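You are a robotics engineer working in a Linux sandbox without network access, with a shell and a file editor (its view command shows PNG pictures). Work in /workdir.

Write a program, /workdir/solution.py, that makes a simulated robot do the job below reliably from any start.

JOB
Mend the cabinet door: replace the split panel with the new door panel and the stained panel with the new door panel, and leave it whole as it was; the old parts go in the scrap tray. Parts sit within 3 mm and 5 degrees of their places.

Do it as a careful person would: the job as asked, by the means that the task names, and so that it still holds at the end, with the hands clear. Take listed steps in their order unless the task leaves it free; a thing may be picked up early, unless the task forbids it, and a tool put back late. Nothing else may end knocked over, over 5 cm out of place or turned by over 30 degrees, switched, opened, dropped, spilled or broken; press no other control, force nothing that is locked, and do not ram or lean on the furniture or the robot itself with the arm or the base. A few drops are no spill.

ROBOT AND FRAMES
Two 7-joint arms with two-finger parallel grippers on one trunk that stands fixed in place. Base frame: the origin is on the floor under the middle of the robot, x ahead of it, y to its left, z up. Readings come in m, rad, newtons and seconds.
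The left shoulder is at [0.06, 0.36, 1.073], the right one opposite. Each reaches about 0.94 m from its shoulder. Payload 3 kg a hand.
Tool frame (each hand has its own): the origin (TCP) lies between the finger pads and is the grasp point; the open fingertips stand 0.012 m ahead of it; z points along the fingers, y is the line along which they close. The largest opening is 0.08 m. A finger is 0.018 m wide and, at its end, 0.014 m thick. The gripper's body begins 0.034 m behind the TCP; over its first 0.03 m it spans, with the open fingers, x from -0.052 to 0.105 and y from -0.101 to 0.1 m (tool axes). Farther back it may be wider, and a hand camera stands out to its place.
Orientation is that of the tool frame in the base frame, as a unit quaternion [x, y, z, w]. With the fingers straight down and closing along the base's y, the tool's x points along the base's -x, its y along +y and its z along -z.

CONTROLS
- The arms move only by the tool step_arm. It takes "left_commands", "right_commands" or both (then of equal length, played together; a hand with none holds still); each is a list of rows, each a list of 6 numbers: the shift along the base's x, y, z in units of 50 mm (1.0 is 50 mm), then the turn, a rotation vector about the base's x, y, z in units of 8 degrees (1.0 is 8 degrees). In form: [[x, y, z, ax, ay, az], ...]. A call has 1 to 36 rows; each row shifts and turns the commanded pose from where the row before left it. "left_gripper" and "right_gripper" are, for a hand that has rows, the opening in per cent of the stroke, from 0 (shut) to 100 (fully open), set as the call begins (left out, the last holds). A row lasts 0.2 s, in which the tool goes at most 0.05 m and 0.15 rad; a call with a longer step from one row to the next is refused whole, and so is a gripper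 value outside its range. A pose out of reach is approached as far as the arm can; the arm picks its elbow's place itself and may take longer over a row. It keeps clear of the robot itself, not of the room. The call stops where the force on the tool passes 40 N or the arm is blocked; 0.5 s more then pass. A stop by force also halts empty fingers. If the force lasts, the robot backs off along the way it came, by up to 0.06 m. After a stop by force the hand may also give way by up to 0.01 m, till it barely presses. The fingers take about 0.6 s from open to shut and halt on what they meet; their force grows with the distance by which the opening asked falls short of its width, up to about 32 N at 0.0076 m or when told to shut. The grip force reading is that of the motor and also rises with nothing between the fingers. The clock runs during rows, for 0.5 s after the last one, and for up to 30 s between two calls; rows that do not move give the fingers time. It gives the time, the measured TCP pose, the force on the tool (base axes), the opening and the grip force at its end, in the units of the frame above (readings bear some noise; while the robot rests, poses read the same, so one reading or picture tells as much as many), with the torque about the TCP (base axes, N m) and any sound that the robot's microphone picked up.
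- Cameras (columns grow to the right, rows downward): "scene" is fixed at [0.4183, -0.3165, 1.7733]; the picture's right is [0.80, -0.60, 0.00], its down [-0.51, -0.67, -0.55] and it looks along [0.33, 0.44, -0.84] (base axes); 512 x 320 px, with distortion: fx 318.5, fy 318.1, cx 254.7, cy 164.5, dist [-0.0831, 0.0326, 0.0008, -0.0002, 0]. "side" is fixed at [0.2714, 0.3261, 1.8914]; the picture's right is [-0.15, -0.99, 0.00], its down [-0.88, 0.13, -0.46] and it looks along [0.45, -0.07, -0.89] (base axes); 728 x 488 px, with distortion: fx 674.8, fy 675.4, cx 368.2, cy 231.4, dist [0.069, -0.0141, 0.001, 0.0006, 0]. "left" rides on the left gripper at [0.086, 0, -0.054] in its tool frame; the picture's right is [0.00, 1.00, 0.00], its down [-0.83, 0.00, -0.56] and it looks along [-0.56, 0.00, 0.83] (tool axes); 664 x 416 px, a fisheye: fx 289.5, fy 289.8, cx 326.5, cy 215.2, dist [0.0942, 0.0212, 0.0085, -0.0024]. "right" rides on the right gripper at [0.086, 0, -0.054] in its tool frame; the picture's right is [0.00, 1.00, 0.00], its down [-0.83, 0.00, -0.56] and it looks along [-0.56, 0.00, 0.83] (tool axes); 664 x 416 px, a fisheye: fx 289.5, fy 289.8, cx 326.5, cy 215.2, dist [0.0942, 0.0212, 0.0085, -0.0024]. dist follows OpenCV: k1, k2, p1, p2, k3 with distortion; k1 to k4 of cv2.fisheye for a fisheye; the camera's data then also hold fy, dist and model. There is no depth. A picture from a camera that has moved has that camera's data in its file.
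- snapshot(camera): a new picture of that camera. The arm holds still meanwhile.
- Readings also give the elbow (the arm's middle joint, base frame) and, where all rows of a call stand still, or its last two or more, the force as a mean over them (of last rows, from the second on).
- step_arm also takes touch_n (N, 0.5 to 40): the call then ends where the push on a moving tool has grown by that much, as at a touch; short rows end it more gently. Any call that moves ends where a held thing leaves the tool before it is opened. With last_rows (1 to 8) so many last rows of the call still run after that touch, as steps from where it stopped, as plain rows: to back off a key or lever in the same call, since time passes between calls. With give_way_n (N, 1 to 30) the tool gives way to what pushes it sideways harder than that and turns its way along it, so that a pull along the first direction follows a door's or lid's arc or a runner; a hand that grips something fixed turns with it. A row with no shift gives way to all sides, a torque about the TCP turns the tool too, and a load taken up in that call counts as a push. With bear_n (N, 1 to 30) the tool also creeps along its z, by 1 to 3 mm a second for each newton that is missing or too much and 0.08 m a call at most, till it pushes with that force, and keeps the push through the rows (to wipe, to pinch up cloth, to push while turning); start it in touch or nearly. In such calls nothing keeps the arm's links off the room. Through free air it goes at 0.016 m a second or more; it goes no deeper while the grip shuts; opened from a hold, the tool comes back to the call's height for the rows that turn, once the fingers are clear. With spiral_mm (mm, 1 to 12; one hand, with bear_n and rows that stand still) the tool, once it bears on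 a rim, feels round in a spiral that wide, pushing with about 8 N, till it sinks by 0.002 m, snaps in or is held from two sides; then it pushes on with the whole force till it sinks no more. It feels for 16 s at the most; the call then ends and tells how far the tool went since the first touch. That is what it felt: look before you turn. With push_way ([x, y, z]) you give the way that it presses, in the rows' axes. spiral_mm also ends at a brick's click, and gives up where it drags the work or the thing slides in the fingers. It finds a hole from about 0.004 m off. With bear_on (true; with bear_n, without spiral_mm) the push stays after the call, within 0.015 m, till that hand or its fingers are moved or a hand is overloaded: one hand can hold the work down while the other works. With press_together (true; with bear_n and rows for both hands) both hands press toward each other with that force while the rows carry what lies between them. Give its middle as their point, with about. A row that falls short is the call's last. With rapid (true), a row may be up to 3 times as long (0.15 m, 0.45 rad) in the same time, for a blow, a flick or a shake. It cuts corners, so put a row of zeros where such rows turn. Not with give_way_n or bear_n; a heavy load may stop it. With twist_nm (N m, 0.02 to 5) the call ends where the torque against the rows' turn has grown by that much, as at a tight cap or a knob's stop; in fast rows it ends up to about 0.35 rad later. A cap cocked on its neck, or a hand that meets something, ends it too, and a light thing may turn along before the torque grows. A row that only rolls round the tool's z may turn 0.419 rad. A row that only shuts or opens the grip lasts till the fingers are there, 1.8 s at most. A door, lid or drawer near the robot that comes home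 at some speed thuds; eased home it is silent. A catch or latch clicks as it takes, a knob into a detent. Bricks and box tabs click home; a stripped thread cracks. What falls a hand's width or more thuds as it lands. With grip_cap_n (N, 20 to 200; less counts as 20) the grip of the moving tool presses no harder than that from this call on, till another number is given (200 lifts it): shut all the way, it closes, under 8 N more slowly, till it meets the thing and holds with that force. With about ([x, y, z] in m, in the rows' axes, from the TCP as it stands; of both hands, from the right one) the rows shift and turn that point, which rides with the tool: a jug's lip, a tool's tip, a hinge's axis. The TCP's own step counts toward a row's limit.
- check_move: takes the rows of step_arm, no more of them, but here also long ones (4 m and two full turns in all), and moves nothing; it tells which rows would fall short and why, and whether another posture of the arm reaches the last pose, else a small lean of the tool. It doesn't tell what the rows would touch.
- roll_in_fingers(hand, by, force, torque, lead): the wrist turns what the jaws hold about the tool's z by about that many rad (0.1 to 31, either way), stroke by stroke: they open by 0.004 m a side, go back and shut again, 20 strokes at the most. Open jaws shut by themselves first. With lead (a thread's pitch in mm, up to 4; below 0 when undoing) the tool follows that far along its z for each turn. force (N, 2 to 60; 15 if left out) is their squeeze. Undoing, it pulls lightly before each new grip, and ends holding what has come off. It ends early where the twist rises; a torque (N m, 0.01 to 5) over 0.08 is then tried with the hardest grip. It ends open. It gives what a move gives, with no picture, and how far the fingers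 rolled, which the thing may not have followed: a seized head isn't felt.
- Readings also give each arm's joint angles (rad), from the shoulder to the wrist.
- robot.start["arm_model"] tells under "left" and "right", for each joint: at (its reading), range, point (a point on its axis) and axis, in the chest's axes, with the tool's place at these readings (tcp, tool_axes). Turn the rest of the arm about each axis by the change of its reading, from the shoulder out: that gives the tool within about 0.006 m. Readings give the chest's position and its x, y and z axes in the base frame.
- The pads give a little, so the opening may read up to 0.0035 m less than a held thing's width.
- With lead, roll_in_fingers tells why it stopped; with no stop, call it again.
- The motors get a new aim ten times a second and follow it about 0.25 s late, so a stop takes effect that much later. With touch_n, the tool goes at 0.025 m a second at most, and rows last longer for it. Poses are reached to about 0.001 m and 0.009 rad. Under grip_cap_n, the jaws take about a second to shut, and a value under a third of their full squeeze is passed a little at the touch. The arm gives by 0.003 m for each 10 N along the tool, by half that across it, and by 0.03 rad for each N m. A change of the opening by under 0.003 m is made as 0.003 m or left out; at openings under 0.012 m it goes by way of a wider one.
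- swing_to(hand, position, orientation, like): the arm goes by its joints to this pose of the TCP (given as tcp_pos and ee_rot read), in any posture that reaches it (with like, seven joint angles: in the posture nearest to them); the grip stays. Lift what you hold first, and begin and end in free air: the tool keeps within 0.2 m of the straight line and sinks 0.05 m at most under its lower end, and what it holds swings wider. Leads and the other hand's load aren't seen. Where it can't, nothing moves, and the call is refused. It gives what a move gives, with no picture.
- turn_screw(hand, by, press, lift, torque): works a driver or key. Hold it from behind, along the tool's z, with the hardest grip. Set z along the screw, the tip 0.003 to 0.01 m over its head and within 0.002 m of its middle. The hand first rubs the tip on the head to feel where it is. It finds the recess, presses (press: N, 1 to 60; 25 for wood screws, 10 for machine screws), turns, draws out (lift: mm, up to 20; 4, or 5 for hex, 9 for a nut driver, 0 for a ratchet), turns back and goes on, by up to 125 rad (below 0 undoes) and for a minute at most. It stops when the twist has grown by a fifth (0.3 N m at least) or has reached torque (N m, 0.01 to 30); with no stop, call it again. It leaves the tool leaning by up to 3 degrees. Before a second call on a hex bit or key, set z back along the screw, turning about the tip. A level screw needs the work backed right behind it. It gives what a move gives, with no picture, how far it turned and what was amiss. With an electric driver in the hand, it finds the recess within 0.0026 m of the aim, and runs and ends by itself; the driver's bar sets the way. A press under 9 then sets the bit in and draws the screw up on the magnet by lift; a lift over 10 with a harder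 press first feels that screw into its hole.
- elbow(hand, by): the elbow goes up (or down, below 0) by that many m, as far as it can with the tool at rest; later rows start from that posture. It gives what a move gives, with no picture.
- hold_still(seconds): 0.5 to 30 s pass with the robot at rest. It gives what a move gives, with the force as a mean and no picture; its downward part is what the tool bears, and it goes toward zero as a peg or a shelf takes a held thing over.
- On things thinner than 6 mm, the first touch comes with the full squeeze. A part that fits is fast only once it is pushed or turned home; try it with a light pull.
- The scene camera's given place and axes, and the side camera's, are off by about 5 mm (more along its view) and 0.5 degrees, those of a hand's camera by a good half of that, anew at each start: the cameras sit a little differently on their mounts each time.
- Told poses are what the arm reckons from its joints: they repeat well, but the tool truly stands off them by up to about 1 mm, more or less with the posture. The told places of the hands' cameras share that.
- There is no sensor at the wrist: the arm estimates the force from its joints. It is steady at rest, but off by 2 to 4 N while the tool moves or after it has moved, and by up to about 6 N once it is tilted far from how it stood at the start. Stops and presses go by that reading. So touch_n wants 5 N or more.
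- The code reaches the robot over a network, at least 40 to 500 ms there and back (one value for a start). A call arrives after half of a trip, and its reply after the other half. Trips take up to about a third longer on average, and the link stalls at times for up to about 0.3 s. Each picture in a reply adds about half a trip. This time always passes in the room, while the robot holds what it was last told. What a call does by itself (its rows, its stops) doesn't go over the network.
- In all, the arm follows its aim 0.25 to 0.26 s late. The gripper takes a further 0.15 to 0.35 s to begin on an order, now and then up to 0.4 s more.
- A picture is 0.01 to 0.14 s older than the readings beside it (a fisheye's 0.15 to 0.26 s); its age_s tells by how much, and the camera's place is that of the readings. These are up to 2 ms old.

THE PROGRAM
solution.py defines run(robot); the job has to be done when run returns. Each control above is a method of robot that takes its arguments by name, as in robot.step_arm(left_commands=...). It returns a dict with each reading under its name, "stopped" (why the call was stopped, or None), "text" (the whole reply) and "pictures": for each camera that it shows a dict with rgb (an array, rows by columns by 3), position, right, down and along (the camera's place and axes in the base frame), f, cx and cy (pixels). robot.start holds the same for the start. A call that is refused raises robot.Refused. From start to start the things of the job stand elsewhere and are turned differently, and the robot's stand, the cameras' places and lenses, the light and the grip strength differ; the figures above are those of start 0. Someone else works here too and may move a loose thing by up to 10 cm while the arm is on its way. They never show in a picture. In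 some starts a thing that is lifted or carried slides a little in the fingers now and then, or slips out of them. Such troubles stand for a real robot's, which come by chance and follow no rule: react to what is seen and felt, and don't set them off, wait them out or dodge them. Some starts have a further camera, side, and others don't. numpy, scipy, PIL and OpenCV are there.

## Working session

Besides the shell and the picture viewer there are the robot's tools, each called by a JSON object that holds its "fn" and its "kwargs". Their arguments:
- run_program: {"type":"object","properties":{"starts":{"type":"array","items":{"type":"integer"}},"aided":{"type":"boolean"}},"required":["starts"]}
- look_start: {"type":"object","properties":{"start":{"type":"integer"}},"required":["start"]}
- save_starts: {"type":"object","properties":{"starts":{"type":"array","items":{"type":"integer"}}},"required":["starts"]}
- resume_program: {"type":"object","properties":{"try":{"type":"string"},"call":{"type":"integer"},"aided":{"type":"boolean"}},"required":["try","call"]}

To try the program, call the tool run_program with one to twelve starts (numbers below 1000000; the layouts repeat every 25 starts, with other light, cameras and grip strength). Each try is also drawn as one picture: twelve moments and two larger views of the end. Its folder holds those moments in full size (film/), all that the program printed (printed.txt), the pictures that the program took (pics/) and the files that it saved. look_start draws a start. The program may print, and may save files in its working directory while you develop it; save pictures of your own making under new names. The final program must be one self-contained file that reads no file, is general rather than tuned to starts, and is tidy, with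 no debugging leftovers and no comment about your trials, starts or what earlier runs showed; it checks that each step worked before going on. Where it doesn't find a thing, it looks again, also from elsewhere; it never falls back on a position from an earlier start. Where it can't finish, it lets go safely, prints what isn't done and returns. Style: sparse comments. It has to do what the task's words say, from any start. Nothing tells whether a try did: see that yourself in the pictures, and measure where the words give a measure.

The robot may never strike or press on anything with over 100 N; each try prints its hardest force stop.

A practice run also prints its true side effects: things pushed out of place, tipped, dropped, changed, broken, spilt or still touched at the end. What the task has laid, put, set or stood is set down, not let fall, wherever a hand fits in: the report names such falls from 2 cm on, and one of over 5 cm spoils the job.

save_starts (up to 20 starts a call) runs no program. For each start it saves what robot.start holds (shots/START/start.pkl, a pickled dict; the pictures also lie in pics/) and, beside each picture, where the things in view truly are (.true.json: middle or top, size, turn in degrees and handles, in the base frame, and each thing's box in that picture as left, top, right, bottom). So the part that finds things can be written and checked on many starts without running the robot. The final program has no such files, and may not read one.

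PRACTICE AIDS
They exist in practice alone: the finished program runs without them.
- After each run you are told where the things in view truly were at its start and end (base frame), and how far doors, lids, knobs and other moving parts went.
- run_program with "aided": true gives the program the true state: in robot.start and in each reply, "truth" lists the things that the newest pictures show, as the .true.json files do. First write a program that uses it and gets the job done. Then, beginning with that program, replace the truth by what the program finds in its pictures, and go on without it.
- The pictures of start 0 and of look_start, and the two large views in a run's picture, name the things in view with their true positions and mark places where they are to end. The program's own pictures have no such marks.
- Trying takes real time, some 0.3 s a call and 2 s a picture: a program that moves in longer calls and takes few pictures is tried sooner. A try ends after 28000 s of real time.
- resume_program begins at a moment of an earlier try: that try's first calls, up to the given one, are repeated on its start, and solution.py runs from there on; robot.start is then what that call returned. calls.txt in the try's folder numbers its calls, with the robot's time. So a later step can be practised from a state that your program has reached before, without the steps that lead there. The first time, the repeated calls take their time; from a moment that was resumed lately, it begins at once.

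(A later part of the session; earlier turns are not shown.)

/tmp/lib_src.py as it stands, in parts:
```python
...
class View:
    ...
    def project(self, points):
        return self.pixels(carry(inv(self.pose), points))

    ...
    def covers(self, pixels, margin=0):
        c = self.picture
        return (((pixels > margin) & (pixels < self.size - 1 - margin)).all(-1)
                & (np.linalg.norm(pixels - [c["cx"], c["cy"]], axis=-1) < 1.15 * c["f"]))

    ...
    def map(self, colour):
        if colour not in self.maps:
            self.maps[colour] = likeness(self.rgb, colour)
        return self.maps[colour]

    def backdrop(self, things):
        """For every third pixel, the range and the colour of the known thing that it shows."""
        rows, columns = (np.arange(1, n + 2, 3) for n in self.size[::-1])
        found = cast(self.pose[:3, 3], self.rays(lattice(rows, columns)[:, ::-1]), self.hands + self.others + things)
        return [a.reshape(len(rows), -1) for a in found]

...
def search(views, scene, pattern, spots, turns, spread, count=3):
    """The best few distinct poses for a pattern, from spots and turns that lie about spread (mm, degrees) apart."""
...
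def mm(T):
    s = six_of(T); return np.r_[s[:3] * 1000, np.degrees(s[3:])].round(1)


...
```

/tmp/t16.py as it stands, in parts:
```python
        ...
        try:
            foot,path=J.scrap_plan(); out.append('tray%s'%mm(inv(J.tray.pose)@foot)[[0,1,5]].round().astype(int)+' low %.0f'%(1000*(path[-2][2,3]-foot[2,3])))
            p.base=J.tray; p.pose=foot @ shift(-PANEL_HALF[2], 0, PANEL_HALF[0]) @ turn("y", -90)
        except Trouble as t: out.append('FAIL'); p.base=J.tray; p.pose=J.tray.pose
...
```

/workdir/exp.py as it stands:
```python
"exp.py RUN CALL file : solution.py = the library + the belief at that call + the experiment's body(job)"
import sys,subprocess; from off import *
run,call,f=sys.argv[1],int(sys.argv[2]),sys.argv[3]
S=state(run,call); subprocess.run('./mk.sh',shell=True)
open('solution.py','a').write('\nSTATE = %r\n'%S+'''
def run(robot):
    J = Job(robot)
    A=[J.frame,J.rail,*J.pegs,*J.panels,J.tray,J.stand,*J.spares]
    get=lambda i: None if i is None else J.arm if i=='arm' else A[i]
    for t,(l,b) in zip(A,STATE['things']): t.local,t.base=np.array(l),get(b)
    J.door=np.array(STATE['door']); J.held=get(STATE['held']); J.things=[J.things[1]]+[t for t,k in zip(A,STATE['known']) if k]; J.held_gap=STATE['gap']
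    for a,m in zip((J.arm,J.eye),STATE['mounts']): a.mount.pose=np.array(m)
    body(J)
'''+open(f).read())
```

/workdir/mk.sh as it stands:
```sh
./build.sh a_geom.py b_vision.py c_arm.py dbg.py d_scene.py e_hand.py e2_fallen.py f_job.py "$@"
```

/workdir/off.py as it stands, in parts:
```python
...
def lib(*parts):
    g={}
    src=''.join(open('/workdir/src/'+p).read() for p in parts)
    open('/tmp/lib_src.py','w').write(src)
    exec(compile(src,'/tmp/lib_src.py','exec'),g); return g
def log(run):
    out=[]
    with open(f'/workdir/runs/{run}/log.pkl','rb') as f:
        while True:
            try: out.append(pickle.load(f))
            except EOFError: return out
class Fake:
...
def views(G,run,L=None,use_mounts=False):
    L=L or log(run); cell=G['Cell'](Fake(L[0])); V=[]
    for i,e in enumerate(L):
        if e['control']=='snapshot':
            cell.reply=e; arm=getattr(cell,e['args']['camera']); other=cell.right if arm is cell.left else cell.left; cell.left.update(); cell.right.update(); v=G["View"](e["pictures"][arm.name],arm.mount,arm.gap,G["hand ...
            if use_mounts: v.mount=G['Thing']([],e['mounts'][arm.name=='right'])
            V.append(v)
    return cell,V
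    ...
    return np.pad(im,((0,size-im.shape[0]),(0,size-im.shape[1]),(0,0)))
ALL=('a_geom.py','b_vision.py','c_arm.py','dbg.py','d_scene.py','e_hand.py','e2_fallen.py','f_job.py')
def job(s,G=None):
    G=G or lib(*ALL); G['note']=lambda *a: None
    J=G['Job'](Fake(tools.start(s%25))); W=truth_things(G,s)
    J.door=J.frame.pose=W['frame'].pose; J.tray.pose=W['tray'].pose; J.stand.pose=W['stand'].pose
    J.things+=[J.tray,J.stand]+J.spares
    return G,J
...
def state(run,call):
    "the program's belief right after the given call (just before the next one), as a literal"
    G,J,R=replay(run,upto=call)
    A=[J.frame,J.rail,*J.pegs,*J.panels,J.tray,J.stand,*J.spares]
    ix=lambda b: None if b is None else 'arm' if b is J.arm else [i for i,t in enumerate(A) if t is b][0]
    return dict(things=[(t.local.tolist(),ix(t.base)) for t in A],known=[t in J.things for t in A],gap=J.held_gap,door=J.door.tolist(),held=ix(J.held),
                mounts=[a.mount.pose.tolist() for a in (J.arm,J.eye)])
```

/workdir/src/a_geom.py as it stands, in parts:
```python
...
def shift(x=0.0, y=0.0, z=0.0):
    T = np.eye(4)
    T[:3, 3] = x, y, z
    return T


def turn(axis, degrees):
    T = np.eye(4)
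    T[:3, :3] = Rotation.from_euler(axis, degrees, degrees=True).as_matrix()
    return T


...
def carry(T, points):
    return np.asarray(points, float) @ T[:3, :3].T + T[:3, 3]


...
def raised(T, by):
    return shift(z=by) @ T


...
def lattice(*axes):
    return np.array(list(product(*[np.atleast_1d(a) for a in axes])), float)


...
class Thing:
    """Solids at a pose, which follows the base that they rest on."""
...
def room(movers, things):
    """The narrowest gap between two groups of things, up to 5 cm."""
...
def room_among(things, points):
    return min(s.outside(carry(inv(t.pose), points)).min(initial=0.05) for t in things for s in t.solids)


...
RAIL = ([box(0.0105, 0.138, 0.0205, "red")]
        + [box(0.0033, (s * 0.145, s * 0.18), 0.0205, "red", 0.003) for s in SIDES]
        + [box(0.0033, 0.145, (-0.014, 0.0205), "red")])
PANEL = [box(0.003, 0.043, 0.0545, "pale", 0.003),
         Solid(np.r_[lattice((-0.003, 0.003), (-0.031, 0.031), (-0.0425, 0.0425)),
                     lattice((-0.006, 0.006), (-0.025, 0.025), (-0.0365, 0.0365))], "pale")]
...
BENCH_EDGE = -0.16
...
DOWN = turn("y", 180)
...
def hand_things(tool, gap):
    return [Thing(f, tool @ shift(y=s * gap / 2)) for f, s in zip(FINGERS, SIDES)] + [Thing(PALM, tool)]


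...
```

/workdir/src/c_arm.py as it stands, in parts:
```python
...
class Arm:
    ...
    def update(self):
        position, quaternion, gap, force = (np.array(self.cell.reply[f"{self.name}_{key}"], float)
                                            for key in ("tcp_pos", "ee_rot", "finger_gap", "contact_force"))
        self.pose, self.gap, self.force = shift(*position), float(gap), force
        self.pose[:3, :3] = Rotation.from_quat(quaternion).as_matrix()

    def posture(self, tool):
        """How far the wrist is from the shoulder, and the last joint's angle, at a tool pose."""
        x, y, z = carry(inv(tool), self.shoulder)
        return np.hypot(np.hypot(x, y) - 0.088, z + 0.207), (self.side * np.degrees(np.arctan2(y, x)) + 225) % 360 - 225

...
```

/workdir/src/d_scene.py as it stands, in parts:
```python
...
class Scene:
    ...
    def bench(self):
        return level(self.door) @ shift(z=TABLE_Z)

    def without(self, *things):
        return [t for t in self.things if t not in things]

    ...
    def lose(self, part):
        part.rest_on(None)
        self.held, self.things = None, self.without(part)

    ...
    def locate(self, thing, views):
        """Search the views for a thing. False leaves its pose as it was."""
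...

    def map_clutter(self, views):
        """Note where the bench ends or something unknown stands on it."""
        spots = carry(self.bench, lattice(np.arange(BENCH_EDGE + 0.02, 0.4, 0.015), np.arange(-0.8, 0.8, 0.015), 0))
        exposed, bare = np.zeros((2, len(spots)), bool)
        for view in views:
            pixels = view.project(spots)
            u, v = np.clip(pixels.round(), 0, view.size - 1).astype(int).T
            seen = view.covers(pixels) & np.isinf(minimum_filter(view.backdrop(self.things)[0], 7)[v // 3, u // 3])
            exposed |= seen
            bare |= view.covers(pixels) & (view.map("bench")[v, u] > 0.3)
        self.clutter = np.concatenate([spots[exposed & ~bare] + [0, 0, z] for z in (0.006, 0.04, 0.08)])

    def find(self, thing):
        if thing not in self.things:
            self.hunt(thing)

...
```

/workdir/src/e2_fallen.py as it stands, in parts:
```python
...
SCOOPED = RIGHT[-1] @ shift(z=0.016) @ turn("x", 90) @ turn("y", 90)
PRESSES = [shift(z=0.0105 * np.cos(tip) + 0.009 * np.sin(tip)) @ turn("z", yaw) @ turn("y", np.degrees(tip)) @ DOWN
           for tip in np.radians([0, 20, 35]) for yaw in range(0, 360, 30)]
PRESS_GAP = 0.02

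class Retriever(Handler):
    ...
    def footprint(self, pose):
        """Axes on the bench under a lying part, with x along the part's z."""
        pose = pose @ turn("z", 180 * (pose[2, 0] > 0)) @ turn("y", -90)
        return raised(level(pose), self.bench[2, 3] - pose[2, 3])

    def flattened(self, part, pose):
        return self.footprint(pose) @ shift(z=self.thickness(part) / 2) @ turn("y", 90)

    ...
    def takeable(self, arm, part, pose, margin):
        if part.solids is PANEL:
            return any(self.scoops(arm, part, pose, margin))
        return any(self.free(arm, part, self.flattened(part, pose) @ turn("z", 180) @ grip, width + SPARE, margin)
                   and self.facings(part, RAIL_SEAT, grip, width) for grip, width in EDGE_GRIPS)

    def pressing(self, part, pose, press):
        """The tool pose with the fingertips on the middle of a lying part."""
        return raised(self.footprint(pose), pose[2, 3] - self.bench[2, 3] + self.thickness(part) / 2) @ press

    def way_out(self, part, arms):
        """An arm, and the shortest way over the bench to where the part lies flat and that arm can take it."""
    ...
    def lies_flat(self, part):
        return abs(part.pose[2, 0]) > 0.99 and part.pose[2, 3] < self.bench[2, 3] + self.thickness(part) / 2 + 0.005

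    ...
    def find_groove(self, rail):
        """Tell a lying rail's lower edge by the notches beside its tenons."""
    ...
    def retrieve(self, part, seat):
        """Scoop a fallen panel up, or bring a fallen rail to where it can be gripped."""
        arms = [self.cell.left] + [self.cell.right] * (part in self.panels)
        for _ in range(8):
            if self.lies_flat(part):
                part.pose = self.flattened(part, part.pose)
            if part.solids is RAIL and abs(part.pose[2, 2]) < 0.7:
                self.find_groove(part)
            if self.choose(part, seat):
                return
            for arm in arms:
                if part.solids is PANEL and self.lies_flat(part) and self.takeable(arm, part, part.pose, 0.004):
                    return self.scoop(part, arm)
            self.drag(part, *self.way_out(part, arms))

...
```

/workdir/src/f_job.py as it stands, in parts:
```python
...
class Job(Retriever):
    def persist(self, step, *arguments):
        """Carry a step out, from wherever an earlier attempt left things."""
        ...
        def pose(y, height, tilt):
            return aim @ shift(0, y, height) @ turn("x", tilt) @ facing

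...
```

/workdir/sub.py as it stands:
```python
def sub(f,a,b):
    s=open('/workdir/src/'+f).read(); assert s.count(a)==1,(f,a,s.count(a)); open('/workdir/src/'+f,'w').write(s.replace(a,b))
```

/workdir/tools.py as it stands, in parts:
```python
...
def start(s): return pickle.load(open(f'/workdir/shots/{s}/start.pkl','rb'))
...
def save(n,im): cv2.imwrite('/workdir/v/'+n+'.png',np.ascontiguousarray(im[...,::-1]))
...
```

```bash
cd /workdir && python3 - <<'E'
from sub import sub
sub('e2_fallen.py','''            if part.solids is RAIL and abs(part.pose[2, 2]) < 0.7:
                self.find_groove(part)
''','''            if part.solids is RAIL and abs(part.pose[2, 2]) < 0.7:
                self.find_groove(part)
            elif part.solids is RAIL:
                part.pose = part.pose @ turn("x", 180 * (part.pose[2, 2] < 0))
''')
E
sed -e 's/foot,path=J.scrap_plan()/path,foot=J.scrap_plan()/; s/p.pose=foot @ shift(-PANEL_HALF\[2\], 0, PANEL_HALF\[0\]) @ turn("y", -90)/p.pose=foot/' /tmp/t16.py > /tmp/t16b.py; python3 /tmp/t16b.py
cat > /tmp/t21.py <<'E'
import sys,time; sys.path.insert(0,'/workdir')
from off import *
G=lib(*ALL)
for run,call in (('030_start59',76),('030_start36',81),('021_start33',75)):
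    s=int(run.split('start')[1]); G,J=job(s,G); globals().update({k:v for k,v in G.items() if not k.startswith('__')})
    J.rail.base=None; J.rail.pose=J.bench@shift(-.123,0,.021)
    for g,y in zip(J.pegs,(.12,-.12)): g.base=None; g.pose=J.bench@shift(-.08,y,.0074)
    cell,V=views(G,run,use_mounts=True); H=[v for v in V if any('hunt' in w for w in v.where)][-3:]
    p=J.panels[0]; J.lose(p); J.locate(p,H); J.things.append(p); t=time.time(); J.map_clutter(H); print(run,mm(J.footprint(p.pose)),J.lies_flat(p),len(J.clutter),round(time.time()-t,2))
    c=J.clutter[:len(J.clutter)//3]; im=np.zeros((400,900,3),np.uint8)
    px=lambda q:(int((1.1-q[1])*550),int((1.15-q[0])*550))
    for q in c: cv2.circle(im,px(q),2,(255,255,255),-1)
    for th in J.things:
        for so in th.solids: cv2.polylines(im,[cv2.convexHull(np.array([px(q) for q in carry(th.pose,so.corners)]))],True,(255,160,0),1)
    t=time.time()
    try:
        p.pose=J.flattened(p,p.pose)
        print('takeable',[J.takeable(a,p,p.pose,0.004) for a in (J.arm,J.eye)])
        arm,way=J.way_out(p,[J.arm,J.eye]); print(arm.name,len(way),mm(J.footprint(way[-1])),round(time.time()-t,1))
        for w in way: cv2.polylines(im,[cv2.convexHull(np.array([px(q) for q in carry(w,PANEL[0].corners)]))],True,(0,255,0),1)
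    except Trouble as e: print(e,round(time.time()-t,1))
    save('m_'+run,im)
save('a',np.vstack([cv2.imread('v/m_%s.png'%r)[...,::-1] for r in ('030_start59','030_start36','021_start33')]))
E
python3 /tmp/t21.py
```

```text
[  0.    0.   -4.5 127.3 127.3  -0. ] [-12.5   0.    3.    0.  180.    0. ] 0.06500000000000002
[  0.    0.   -4.5 127.3 127.3  -0. ]
[-12.5   0.    6.1   0.  180.    0. ]
0 d27 y-20 t0 F | tray[18  0  0] low 43 | d27 y20 t0  0.625 | d27 y0 t0  | tray[ 26 -47   0] low 39 | d27 y0 t0  0.659 0.8s
1 tray[18 47  0] low 43 | d27 y20 t0  0.637 | tray[ 26 -24   0] low 39 | d27 y0 t0  0.674 0.7s
2 tray[18  0  0] low 43 | d27 y20 t0  0.587 | tray[ 26 -47   0] low 39 | d27 y0 t0  0.627 0.7s
3 tray[18 47  0] low 43 | d27 y20 t0  0.578 | tray[ 26 -24   0] low 39 | d27 y0 t0  0.638 0.7s
4 tray[18  0  0] low 43 | d27 y20 t0  0.526 | tray[26 24  0] low 39 | d27 y0 t0  0.554 0.6s
5 tray[18  0  0] low 43 | d27 y20 t0  0.527 | tray[26 47  0] low 39 | d27 y0 t0  0.583 0.5s
6 tray[18 47  0] low 43 | d27 y20 t0  0.534 | tray[ 26 -24   0] low 39 | d27 y0 t0  0.596 0.7s
7 tray[18 47  0] low 43 | d27 y20 t0  0.554 | tray[ 26 -24   0] low 39 | d27 y0 t0  0.612 0.7s
8 tray[18  0  0] low 43 | d27 y20 t0  0.683 | tray[26 47  0] low 39 | d23 y-20 t-12  0.688 0.7s
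9 tray[18 24  0] low 43 | d27 y20 t0  0.501 | tray[26 47  0] low 39 | d27 y0 t0  0.563 0.4s
10 tray[18 47  0] low 43 | d27 y20 t0  0.591 | tray[ 26 -24   0] low 39 | d27 y0 t0  0.628 0.7s
11 tray[18 47  0] low 43 | d27 y20 t0  0.607 | tray[ 26 -24   0] low 39 | d27 y0 t0  0.642 0.7s
12 tray[18 47  0] low 43 | d27 y20 t0  0.618 | tray[ 26 -24   0] low 39 | d27 y0 t0  0.650 0.7s
13 tray[18 47  0] low 43 | d27 y20 t0  0.553 | tray[ 26 -24   0] low 39 | d27 y0 t0  0.604 0.7s
14 tray[18 47  0] low 43 | d27 y20 t0  0.610 | tray[ 26 -24   0] low 39 | d27 y0 t0  0.635 0.7s
15 tray[18 47  0] low 43 | d27 y20 t0  0.585 | tray[ 18 -24   0] low 39 | d27 y0 t0  0.642 0.6s
16 tray[18 47  0] low 43 | d27 y20 t0  0.515 | tray[26  0  0] low 39 | d27 y0 t0  0.562 0.6s
17 tray[18  0  0] low 43 | d27 y20 t0  0.598 | tray[ 26 -47   0] low 39 | d27 y0 t0  0.614 0.6s
18 tray[18 47  0] low 43 | d27 y20 t0  0.653 | tray[ 26 -24   0] low 39 | d27 y-12 t0  0.706 0.7s
19 tray[18 47  0] low 43 | d27 y20 t0  0.617 | tray[ 26 -24   0] low 39 | d27 y0 t0  0.646 0.7s
20 tray[18 47  0] low 43 | d27 y20 t0  0.626 | tray[ 26 -24   0] low 39 | d27 y0 t0  0.689 0.7s
21 tray[18  0  0] low 43 | d27 y20 t0  0.519 | tray[26 47  0] low 39 | d27 y0 t0  0.568 0.7s
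22 tray[18 47  0] low 43 | d27 y20 t0  0.681 | tray[18 24  0] low 39 | d23 y-20 t-12  0.688 0.5s
23 tray[18  0  0] low 43 | d27 y20 t0  0.590 | tray[ 26 -47   0] low 39 | d27 y0 t0  0.649 0.6s
24 tray[18 47  0] low 43 | d27 y20 t0  0.673 | tray[ 26 -24   0] low 39 | d23 y-12 t-12  0.687 0.8sTraceback (most recent call last):
  File "/tmp/t21.py", line 8, in <module>
    cell,V=views(G,run,use_mounts=True); H=[v for v in V if any('hunt' in w for w in v.where)][-3:]
           ~~~~~^^^^^^^^^^^^^^^^^^^^^^^
  File "/workdir/off.py", line 19, in views
    L=L or log(run); cell=G['Cell'](Fake(L[0])); V=[]
           ~~~^^^^^
  File "/workdir/off.py", line 12, in log
    with open(f'/workdir/runs/{run}/log.pkl','rb') as f:
         ~~~~^^^^^^^^^^^^^^^^^^^^^^^^^^^^^^^^^^^^^
FileNotFoundError: [Errno 2] No such file or directory: '/workdir/runs/<function run at 0x7f8d3bc70f40>/log.pkl'
```

View /workdir/v/a.png

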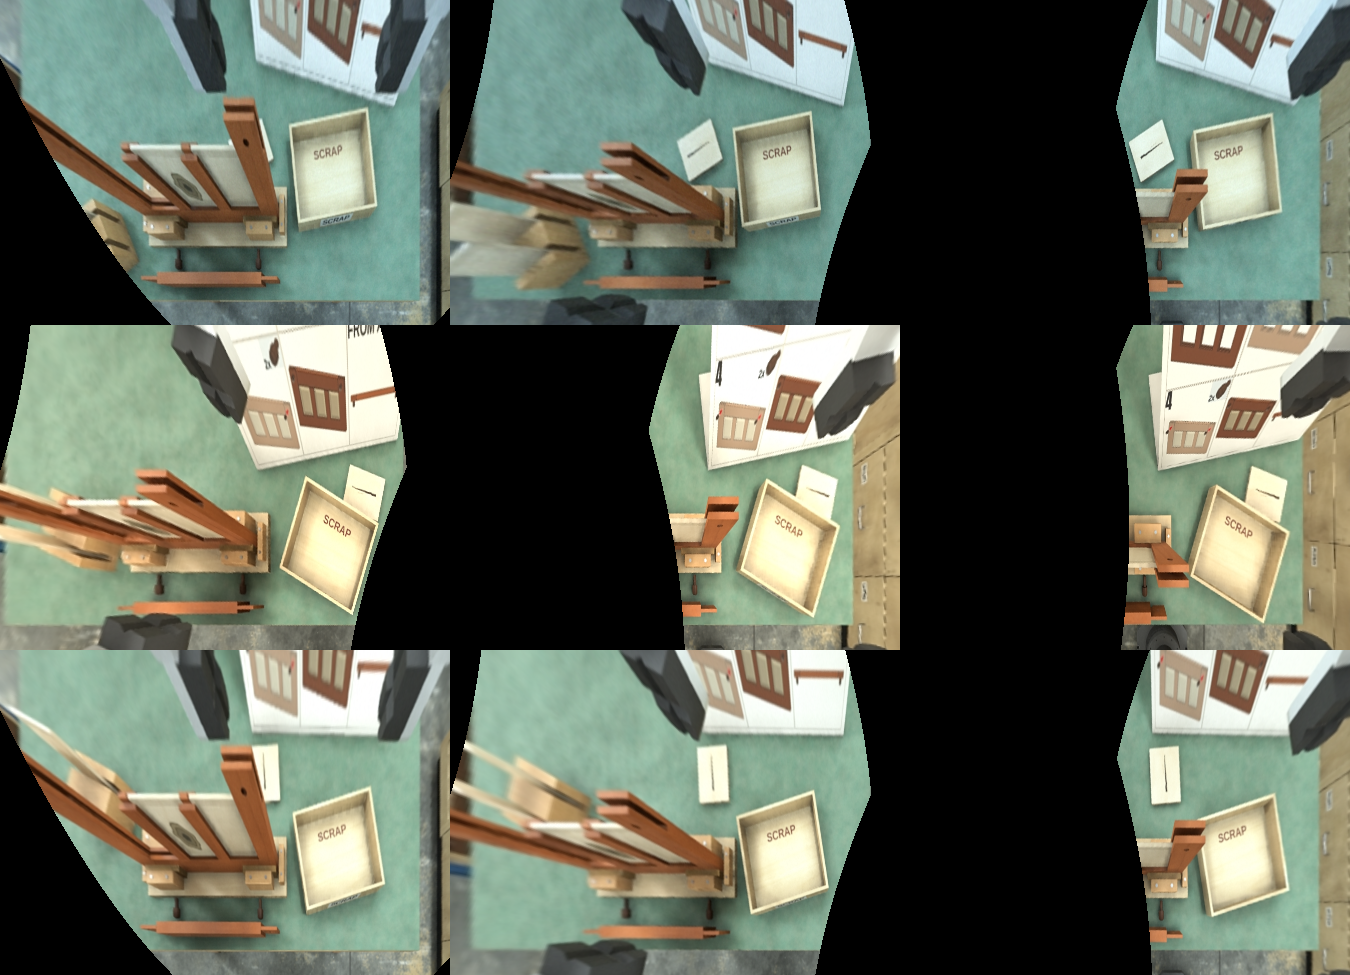

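```bash
cd /workdir && sed -i "s/if not k.startswith('__')/if not k.startswith('__') and k!='run'/" /tmp/t21.py && python3 /tmp/t21.py
```

```text
030_start59 [846.1 147.  740.    0.    0.  114.2] True 1974 0.11
takeable [False, False]
left 4 [826.1 167.  740.    0.    0.  174.2] 1.5
030_start36 [ 505.8 -322.3  740.     0.     0.    14.7] False 2604 0.12
takeable [False, True]
a fallen part is out of reach 0.1
021_start33 [ 896.6  106.7  740.    -0.    -0.  -176.6] True 2700 0.12
takeable [False, False]
a fallen part is out of reach 0.0
```

```bash
cd /workdir && cat >> off.py <<'E'
def job_at(run,call,G=None):
    "a Job of the present code with the belief that an earlier run had at a call"
    S=state(run,call); G=G or lib(*ALL); G['note']=lambda *a: print(*a)
    L=log(run); J=G['Job'](Fake({**L[0],**[e for e in L[:call] if e['control']!='snapshot'][-1]}))
    A=[J.frame,J.rail,*J.pegs,*J.panels,J.tray,J.stand,*J.spares]
    get=lambda i: None if i is None else J.arm if i=='arm' else A[i]
    for t,(l,b) in zip(A,S['things']): t.local,t.base=np.array(l),get(b)
    J.door=np.array(S['door']); J.held=get(S['held']); J.things=[J.things[1]]+[t for t,k in zip(A,S['known']) if k]; J.held_gap=S['gap']
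    for a,m in zip((J.arm,J.eye),S['mounts']): a.mount.pose=np.array(m)
    return G,J
def plan_map(G,J,ways=()):
    im=np.zeros((400,900,3),np.uint8); px=lambda q:(int((1.1-q[1])*550),int((1.15-q[0])*550))
    for q in J.clutter[:len(J.clutter)//3]: cv2.circle(im,px(q),2,(255,255,255),-1)
    for th,col in [(t,(255,160,0)) for t in J.things]+[(t,(0,255,0)) for t in ways]:
        for so in th.solids: cv2.polylines(im,[cv2.convexHull(np.array([px(q) for q in G['carry'](th.pose,so.corners)]))],True,col,1)
    return im
E
cat > /tmp/t21.py <<'E'
import sys,time; sys.path.insert(0,'/workdir')
from off import *
G=lib(*ALL); ims=[]
for rn,call in (('030_start59',69),('030_start36',71),('021_start33',68)):
    G,J=job_at(rn,call,G); globals().update({k:v for k,v in G.items() if not k.startswith('__')})
    cell,V=views(G,rn,use_mounts=True); H=[v for v in V if any('hunt' in w for w in v.where) and v.n>call]; print([v.n for v in H])
    p=J.panels[0]; J.lose(p)
    for k in range(3,len(H)+1):
        if J.locate(p,H[:k]): break
    J.things.append(p); t=time.time(); J.map_clutter(H); print(rn,mm(J.footprint(p.pose)),J.lies_flat(p),len(J.clutter),round(time.time()-t,2))
    t=time.time(); way=[]
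    try:
        p.pose=J.flattened(p,p.pose)
        print('takeable',[J.takeable(a,p,p.pose,0.004) for a in (J.arm,J.eye)])
        for k,press in enumerate(PRESSES):
            T=J.pressing(p,p.pose,press); d,a=J.arm.posture(T)
            if d<0.715: print(k,round(d,3),round(J.arm.posture(raised(T,.05))[0],3),round(a),round(room(hand_things(T,.02),J.without(p)),3),round(room_among(hand_things(T,.02),J.clutter),3))
        arm,way=J.way_out(p,[J.arm,J.eye]); print(arm.name,len(way),mm(J.footprint(way[-1])),round(time.time()-t,1))
    except Trouble as e: print(e,round(time.time()-t,1))
    ims.append(plan_map(G,J,[Thing(PANEL[:1],w) for w in way]))
save('a',np.vstack(ims))
E
python3 /tmp/t21.py
```

```text
replay ended Stop(69)
[71, 73, 75]
locate pale 3 0.93 [846.1 147.  745.5  48.6  80.4 -54.1]
030_start59 [846.1 147.  739.5   0.    0.  -65.8] True 1953 0.12
takeable [False, False]
18 0.697 0.69 121 0.006 0.05
19 0.68 0.671 -205 0.005 0.05
20 0.677 0.668 -168 0.009 0.05
21 0.689 0.681 -133 0.011 0.05
22 0.715 0.708 -102 0.012 0.05
30 0.68 0.67 111 -0.002 0.05
31 0.655 0.643 -213 -0.012 0.05
32 0.652 0.64 -165 -0.016 0.05
33 0.668 0.657 -123 -0.033 0.05
34 0.708 0.7 -94 0.001 0.05
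left 4 [826.1 147.  739.5   0.    0.   -5.8] 1.3
replay ended Stop(71)
[73, 75, 78, 80]
locate pale 3 0.52 [884.   65.  789.5  97.9  36.6  -8.9]
locate pale 4 0.92 [ 809.3 -189.2  745.7   82.    62.8  -77.3]
030_start36 [ 809.3 -189.2  739.7   -0.    -0.  -104. ] True 2817 0.15
takeable [False, False]
a fallen part is out of reach 3.1
replay ended Stop(68)
[70, 72, 74]
locate pale 3 0.95 [896.7 106.7 745.9  -3.7  92.3   1.7]
021_start33 [896.7 106.7 739.3   0.    0.    3.4] True 2688 0.12
takeable [False, False]
29 0.71 0.698 -196 0.016 0.046
30 0.713 0.702 -149 0.002 0.05
a fallen part is out of reach 0.0
```

View /workdir/v/a.png

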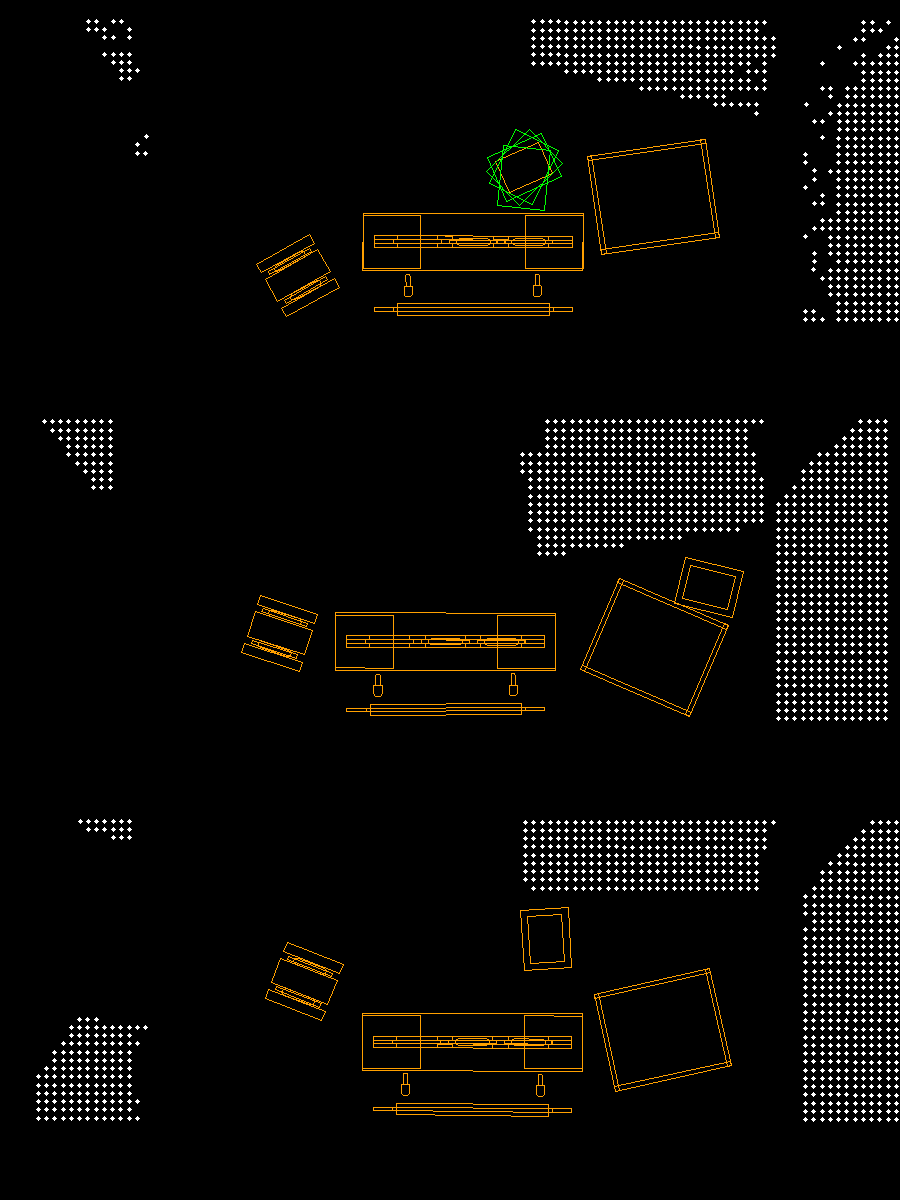

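```bash
cd /workdir && python3 - <<'E'
from sub import sub
s=open('src/d_scene.py').read()
a=s.index('    def map_clutter'); b=s.index('    def find(self')
s=s[:a]+'''    def map_clutter(self, views):
        """Note where the bench ends, and where something unknown stands on it."""
        across = np.arange(-0.8, 0.8, 0.015)
        spots = carry(self.bench, lattice(np.arange(BENCH_EDGE + 0.02, 0.4, 0.015), across, 0)).reshape(-1, len(across), 3)
        exposed, bare = np.zeros((2, *spots.shape[:2]), bool)
        for view in views:
            pixels = view.project(spots)
            u, v = np.moveaxis(np.clip(pixels.round(), 0, view.size - 1).astype(int), -1, 0)
            exposed |= view.covers(pixels) & np.isinf(minimum_filter(view.backdrop(self.things)[0], 7)[v // 3, u // 3])
            bare |= view.covers(pixels) & (view.map("bench")[v, u] > 0.3)
        unknown = exposed & ~bare
        standing = spots[unknown & (bare.sum(0) > 0.25 * exposed.sum(0))]
        self.clutter = np.r_[spots[unknown] + [0, 0, 0.003], standing + [0, 0, 0.04], standing + [0, 0, 0.08]]

'''+s[b:]
open('src/d_scene.py','w').write(s)
sub('e2_fallen.py','''PRESSES = [shift(z=0.0105 * np.cos(tip) + 0.009 * np.sin(tip)) @ turn("z", yaw) @ turn("y", np.degrees(tip)) @ DOWN
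           for tip in np.radians([0, 20, 35]) for yaw in range(0, 360, 30)]
''','''PRESSES = [turn("z", yaw) @ shift(near, 0, height) @ turn("y", tilt) @ DOWN
           for tilt, near, height in ((0, 0, 0.0105), (20, 0.008, 0.013), (32, 0.018, 0.0137)) for yaw in range(0, 360, 20)]
''')
E
sed -i 's/for q in J.clutter\[:len(J.clutter)\/\/3\]: cv2.circle(im,px(q),2,(255,255,255),-1)/for q in J.clutter: cv2.circle(im,px(q),2,(255,255,255) if q[2]>.76 else (80,80,255),-1)/' off.py; sed -i '/for k,press in enumerate/,+2d' /tmp/t21.py; python3 /tmp/t21.py
```

```text
replay ended Stop(69)
[71, 73, 75]
locate pale 3 0.93 [846.1 147.  745.5  48.6  80.4 -54.1]
030_start59 [846.1 147.  739.5   0.    0.  -65.8] True 1265 0.11
takeable [False, False]
left 4 [826.1 187.  739.5   0.    0.   -5.8] 2.1
replay ended Stop(71)
[73, 75, 78, 80]
locate pale 3 0.52 [884.   65.  789.5  97.9  36.6  -8.9]
locate pale 4 0.92 [ 809.3 -189.2  745.7   82.    62.8  -77.3]
030_start36 [ 809.3 -189.2  739.7   -0.    -0.  -104. ] True 1773 0.15
takeable [False, False]
right 5 [ 829.3 -189.2  739.7    0.     0.   -24. ] 1.4
replay ended Stop(68)
[70, 72, 74]
locate pale 3 0.95 [896.7 106.7 745.9  -3.7  92.3   1.7]
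021_start33 [896.7 106.7 739.3   0.    0.    3.4] True 1436 0.12
takeable [False, False]
left 5 [836.7 186.7 739.3   0.    0.    3.4] 3.0
```

View /workdir/v/a.png

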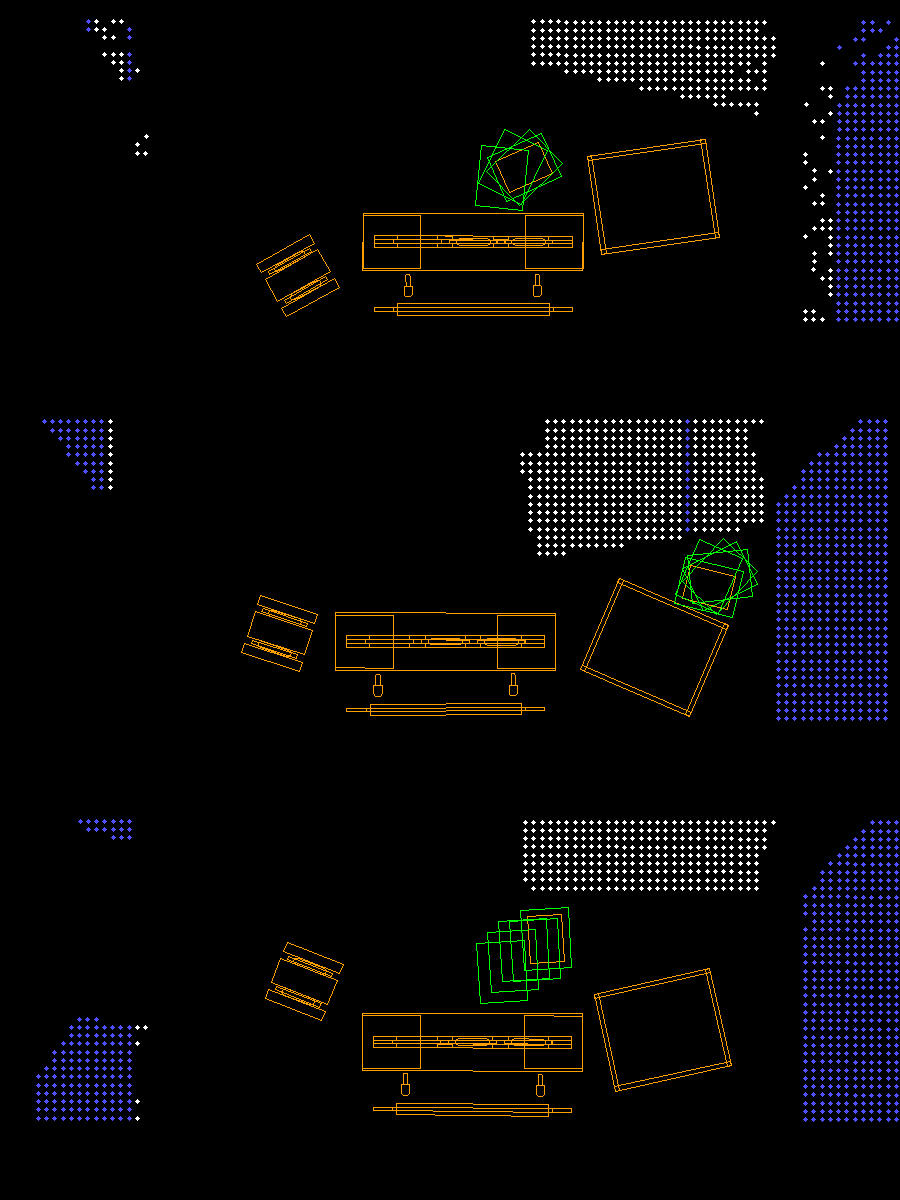

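```bash
cd /workdir && cat > ex/rec1.py <<'E'
def body(J):
    J.lose(J.panels[0])
    try: J.persist(J.scrap, 0)
    except Trouble as t: print('TROUBLE', t)
E
python3 exp.py 030_start59 69 ex/rec1.py; cat brief.sh sumlog.sh; ls runs | tail -3
```

```text
replay ended Stop(69)
#!/bin/bash
# compact lines per run
for r in "$@"; do echo "== $r $(cat runs/$r/printed.txt | head -3 | cut -c1-120 | tr '\n' ' ')"; awk '/^#/{n=$1; if($0~/passed its limit|held thing/) print "  ",n,"FORCE/LOST",$3; next} /^(MISS|DROP)/{print "  ",n,$0} /^snap/{s=s substr($2,1,1)} /^peg out/{s=s " " $4 " "} /^feed/{f=f " " $3} /^gauge/{if(!g||$2<g)g=$2} /^match (set|tray)/{if(!ms||$3<ms)ms=$3; next} /^match/{if(!m||$3<m)m=$3} /^seated/{if(!se||$2<se)se=$2} /^locate (brown|red|pale)/{print "  ",n,$0} END{print "   pegs",s,"| short",f,"| min gauge",g,"match",m,"set",ms,"seated",se}' runs/$r/log.txt | sed 's/  */ /g' | cut -c1-200; done
#!/bin/bash
# compact summary of run logs
for r in "$@"; do echo "== $r"; awk '/^#/{n=$1; if ($0~/stopped|heard|fell|lost|left the/ && $0!~/heard: (pop|snap) *$/) {sub(/stopped in row [0-9]+ \((left|right) hand\): the force on the tool changed.*/,"TOUCH"); sub(/<persist:[0-9]+/,""); print}; next} /^(eye|locate|spare|peg in door)/{next} {print n, $0}' runs/$r/log.txt | cut -c1-170 | sed 's/  */ /g'; cat runs/$r/printed.txt | head -5; done
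034_start25
035_start25
036_start25
```

{"fn": "resume_program", "kwargs": {"try": "030_start59", "call": 69, "aided": true}}

```text
start 59: the program ran to its end; ended at 1344 s after 581 calls; force stops 0; side effects: none; picture: runs/037_start59/film.png
truly, at the start (base frame, m): door rail middle [0.71, 0.24, 0.911], turned -90.0 degrees; door panel middle [0.622, 0.544, 0.802], turned -60.0 degrees; door panel middle [0.674, 0.573, 0.802], turned -60.0 degrees; door panel middle [0.71, 0.139, 0.841], turned -90.0 degrees; walnut peg middle [0.7, 0.399, 0.911], turned -90.0 degrees; walnut peg middle [0.7, 0.081, 0.911], turned -90.0 degrees; split panel middle [0.71, 0.341, 0.841], turned -90.0 degrees; stained panel middle [0.71, 0.24, 0.841], turned -90.0 degrees; scrap tray inside top [0.792, -0.088, 0.746], turned -82.0 degrees; scrap tray middle [0.792, -0.088, 0.757], turned -82.0 degrees; panelled door frame middle [0.71, 0.24, 0.842], turned -90.0 degrees; panel stand middle [0.648, 0.558, 0.764], turned -60.0 degrees
truly, at the end (base frame, m): 
TROUBLE a part lies where the fingers cannot take it
```

```bash
cd /workdir && head -42 runs/037_start59/log.txt | cut -c1-230
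```

```text
#1 138s travel:592<go:740<hunt:863 l [0.6101, -0.0047, 1.0404] F [-0.1, -1.7, -0.7] g 0.08
#2 139s travel:592<go:740<hunt:863 l [0.6091, -0.0071, 1.0389] F [1.5, -1.0, -0.1] g 0.08
#3 140s travel:592<go:740<hunt:863 l [0.6103, -0.0048, 1.0402] F [1.2, -0.6, -0.6] g 0.08
#5 143s travel:592<go:740<hunt:863 l [0.6292, -0.1065, 1.0401] F [0.4, -0.6, 0.2] g 0.08
#7 149s travel:592<go:740<hunt:863 l [0.6593, 0.0451, 1.04] F [0.3, 0.5, 0.3] g 0.08
locate pale 3 0.97 [848.9 147.7 742.8  49.2  79.3 -53.6]
locate drag left 4 3 [ -6.1   5.1 -13.    7.   19.2 -39.6] [848.9 147.7 739.5   0.    0.  113.9] [848.9 167.7 739.5   0.    0.  153.9]
#9 164s travel:592<go:740<approach:892 l [0.8415, 0.1525, 0.8147] F [0.3, -1.2, 0.5] g 0.0202
match pale 0.81 3.5 0.5
#11 166s travel:592<drag:1225<retrieve:1325 l [0.8383, 0.151, 0.7803] F [-0.4, -1.3, 0.4] g 0.0202 the left wrist leant on something, up to 10 N stopped in row 5 (left hand): the arm was blocked; the commanded pose is now the meas
#12 168s drag:1226<retrieve:1325<pick:1330 l [0.8431, 0.1508, 0.7825] F [-1.7, -0.7, -0.4] g 0.0202 the left forearm leant on something, up to 43 N hardest press of base, trunk or arm so far: 42 N stopped in row 7 (left hand): the
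#13 169s drag:1228<retrieve:1325<pick:1330 l [0.8449, 0.1525, 0.7818] F [0.2, -1.1, -0.2] g 0.0202 the left forearm leant on something, up to 29 N hardest press of base, trunk or arm so far: 42 N stopped in row 3 (left hand): the 
#14 170s travel:592<drag:1230<retrieve:1325 l [0.8447, 0.1524, 0.8313] F [-0.4, -1.5, -1.2] g 0.0202 the left forearm leant on something, up to 7 N hardest press of base, trunk or arm so far: 42 N
locate drag left 4 3 [ -6.1   5.1 -13.    7.   19.2 -39.6] [845.1 146.6 739.5   0.    0.  114.5] [845.1 166.6 739.5   0.    0.  154.5]
#16 175s travel:592<go:740<approach:892 l [0.8381, 0.1498, 0.8136] F [0.3, 0.5, 0.2] g 0.0202 hardest press of base, trunk or arm so far: 42 N
match pale 0.81 0.8 0.0
#18 176s travel:592<drag:1225<retrieve:1325 l [0.8388, 0.1513, 0.7802] F [-0.1, -0.5, -0.4] g 0.0202 the left wrist leant on something, up to 6 N hardest press of base, trunk or arm so far: 42 N
#19 178s drag:1226<retrieve:1325<pick:1330 l [0.8437, 0.1517, 0.7815] F [0.0, 0.3, 0.3] g 0.0202 the left wrist leant on something, up to 45 N hardest press of base, trunk or arm so far: 44 N stopped in row 7 (left hand): the arm 
#20 179s drag:1228<retrieve:1325<pick:1330 l [0.8432, 0.1532, 0.7783] F [-1.1, -1.4, -1.3] g 0.0202 the left forearm leant on something, up to 35 N hardest press of base, trunk or arm so far: 44 N stopped in row 4 (left hand): the
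#21 181s travel:592<drag:1230<retrieve:1325 l [0.8433, 0.154, 0.8274] F [1.0, 0.1, -1.2] g 0.0202 the left forearm leant on something, up to 6 N hardest press of base, trunk or arm so far: 44 N
locate drag left 4 4 [ -6.1   5.1 -13.    7.   19.2 -39.6] [845.4 146.8 739.5   0.    0.  114.3] [845.4 206.8 739.5   0.    0.  174.3]
#23 186s travel:592<go:740<approach:892 l [0.8386, 0.1505, 0.8139] F [0.4, 0.0, -0.4] g 0.0202 hardest press of base, trunk or arm so far: 44 N
match pale 0.89 0.3 0.1
#25 188s travel:592<drag:1225<retrieve:1325 l [0.8389, 0.1505, 0.7798] F [0.2, 0.7, -0.2] g 0.0202 hardest press of base, trunk or arm so far: 44 N
#26 190s drag:1226<retrieve:1325<pick:1330 l [0.8429, 0.1508, 0.7818] F [-0.2, -1.0, -0.6] g 0.0202 the left wrist leant on something, up to 45 N hardest press of base, trunk or arm so far: 44 N stopped in row 7 (left hand): the a
#27 192s drag:1228<retrieve:1325<pick:1330 l [0.8419, 0.1689, 0.7758] F [-0.4, -0.8, -1.2] g 0.0202 the left forearm leant on something, up to 42 N hardest press of base, trunk or arm so far: 44 N stopped in row 6 (left hand): the
#28 193s travel:592<drag:1230<retrieve:1325 l [0.8414, 0.17, 0.8236] F [0.2, -0.2, -1.4] g 0.0202 the left forearm leant on something, up to 14 N hardest press of base, trunk or arm so far: 44 N
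#29 194s travel:592<drag:1230<retrieve:1325 l [0.8426, 0.169, 0.8265] F [-0.3, -0.8, -1.6] g 0.0202 hardest press of base, trunk or arm so far: 44 N
#31 199s travel:592<go:740<hunt:863 l [0.7393, 0.1646, 1.0394] F [0.0, -1.4, 0.1] g 0.0798 hardest press of base, trunk or arm so far: 44 N
#32 203s travel:592<go:740<hunt:863 l [0.61, 0.159, 1.04] F [0.4, -0.4, -0.7] g 0.0798 hardest press of base, trunk or arm so far: 44 N
#34 206s travel:592<go:740<hunt:863 l [0.6291, 0.0585, 1.0398] F [1.6, -0.1, -1.5] g 0.0798 hardest press of base, trunk or arm so far: 44 N
#35 207s travel:592<go:740<hunt:863 l [0.6303, 0.0596, 1.0398] F [0.4, -0.3, -0.1] g 0.0798 hardest press of base, trunk or arm so far: 44 N
#37 213s travel:592<go:740<hunt:863 l [0.6607, 0.2088, 1.0396] F [1.0, -0.8, -0.2] g 0.0798 hardest press of base, trunk or arm so far: 44 N
locate pale 3 0.94 [846.5 146.4 745.6  49.4  82.1 -52.4]
locate drag left 4 3 [ -6.1   5.1 -13.    7.   19.2 -39.6] [846.5 146.4 739.5   0.    0.  114.9] [846.5 166.4 739.5   0.    0.  154.9]
#39 228s travel:592<go:740<approach:892 l [0.84, 0.149, 0.8141] F [-0.2, -1.5, -0.9] g 0.02 hardest press of base, trunk or arm so far: 44 N
match pale 0.89 1.2 0.5
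#41 230s travel:592<drag:1225<retrieve:1325 l [0.8391, 0.1499, 0.7803] F [-0.1, -0.2, -0.4] g 0.02 hardest press of base, trunk or arm so far: 44 N
#42 232s drag:1226<retrieve:1325<pick:1330 l [0.8436, 0.1505, 0.7937] F [0.5, -1.0, -0.8] g 0.02 the left wrist leant on something, up to 46 N hardest press of base, trunk or arm so far: 45 N stopped in row 6 (left hand): the arm 
#43 234s drag:1228<retrieve:1325<pick:1330 l [0.8426, 0.1635, 0.7731] F [0.8, -1.8, -1.0] g 0.02 the left forearm leant on something, up to 46 N hardest press of base, trunk or arm so far: 45 N stopped in row 7 (left hand): the ar
#44 236s travel:592<drag:1230<retrieve:1325 l [0.8424, 0.1646, 0.8212] F [0.1, -1.6, -1.6] g 0.02 the left forearm leant on something, up to 12 N hardest press of base, trunk or arm so far: 45 N
#45 237s travel:592<drag:1230<retrieve:1325 l [0.842, 0.1628, 0.8233] F [0.4, -0.3, -2.1] g 0.02 hardest press of base, trunk or arm so far: 45 N
```

```bash
cd /workdir
cat > fk.py <<'E'
import numpy as np, tools
from scipy.spatial.transform import Rotation as R
M=tools.start(0)['arm_model']
def fk(side,q):
    m=M[side]; J=m['joints'] if isinstance(m,dict) and 'joints' in m else m
    T=np.eye(4); out=[]
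    for j,a in zip(J,q):
        p=np.array(j['point']); ax=np.array(j['axis'])
        out.append((T[:3,:3]@p+T[:3,3]+[0,0,1.0732],T[:3,:3]@ax))
        D=np.eye(4); D[:3,:3]=R.from_rotvec(ax*(a-j['at'])).as_matrix(); D[:3,3]=p-D[:3,:3]@p; T=T@D
    return out
E
python3 - <<'E'
import sys; sys.path.insert(0,'/workdir')
import tools; print(tools.start(0)['arm_model'])
from off import *; from fk import fk
np.set_printoptions(precision=3,suppress=True,linewidth=200)
L=log('037_start59'); import re
for i,e in enumerate(L[:130]):
    m=re.search(r'the left (\w+) leant on something, up to (\d+)',e.get('text',''))
    if m and e['control']=='step_arm' and 'blocked' in e['text']:
        F=fk('left',e['left_joint angles']); print(i+1,m.groups(),e['left_tcp_pos'],'W',F[5][0],'ax6',F[5][1],'fore',F[4][1],'q',e['left_joint angles'][3:6])
E
```

```text
{'left': {'at': [-0.20228, -0.33109, 0.02251, 2.41327, 0.0089, 1.05837, -0.185], 'range': [[-2.86234, 2.86234], [-1.72788, 1.72788], [-2.86234, 2.86234], [0.10472, 3.03687], [-2.86234, 2.86234], [-0.57596, 3.12414], [-3.64774, 2.07694]], 'point': [[0.06, 0.36, 0.0], [0.06, 0.36, 0.0], [-0.0406, 0.3394, 0.2988], [0.0362, 0.3532, 0.3257], [0.4051, 0.4216, 0.2096], [0.4051, 0.4216, 0.2096], [0.4917, 0.4378, 0.1027]], 'axis': [[0.0, 0.0, -1.0], [-0.2009, 0.9796, 0.0], [0.3184, 0.0653, -0.9457], [-0.1799, 0.9837, 0.0073], [-0.8571, -0.1604, 0.4895], [-0.1842, 0.9829, -0.0004], [-0.0009, 0.0002, 1.0]], 'slides': [False, False, False, False, False, False, False], 'tcp': [0.4918, 0.4377, 0.0027], 'tool_axes': [[-1.0, -0.0003, -0.0009], [-0.0003, 1.0, -0.0002], [0.0009, -0.0002, -1.0]]}, 'right': {'at': [0.7175, -0.40788, 0.13875, 2.22233, 0.05725, 1.32558, 0.8306], 'range': [[-2.86234, 2.86234], [-1.72788, 1.72788], [-2.86234, 2.86234], [0.10472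, 3.03687], [-2.86234, 2.86234], [-0.57596, 3.12414], [-3.64774, 2.07694]], 'point': [[0.06, -0.36, 0.0], [0.06, -0.36, 0.0], [-0.0344, -0.4424, 0.2901], [0.0146, -0.3845, 0.3225], [0.2757, -0.0914, 0.3085], [0.2757, -0.0914, 0.3085], [0.3348, -0.0265, 0.2014]], 'axis': [[0.0, 0.0, 1.0], [-0.6576, 0.7534, 0.0], [-0.2988, -0.2608, 0.918], [-0.7469, 0.6627, -0.0549], [0.6536, 0.7164, -0.2443], [-0.7387, 0.6741, 0.0006], [-0.0015, -0.0007, -1.0]], 'slides': [False, False, False, False, False, False, False], 'tcp': [0.3347, -0.0266, 0.1014], 'tool_axes': [[-1.0, -0.0005, 0.0015], [-0.0006, 1.0, -0.0007], [-0.0015, -0.0007, -1.0]]}}Traceback (most recent call last):
  File "<stdin>", line 9, in <module>
  File "/workdir/fk.py", line 8, in fk
    p=np.array(j['point']); ax=np.array(j['axis'])
               ~^^^^^^^^^
TypeError: string indices must be integers, not 'str'
```

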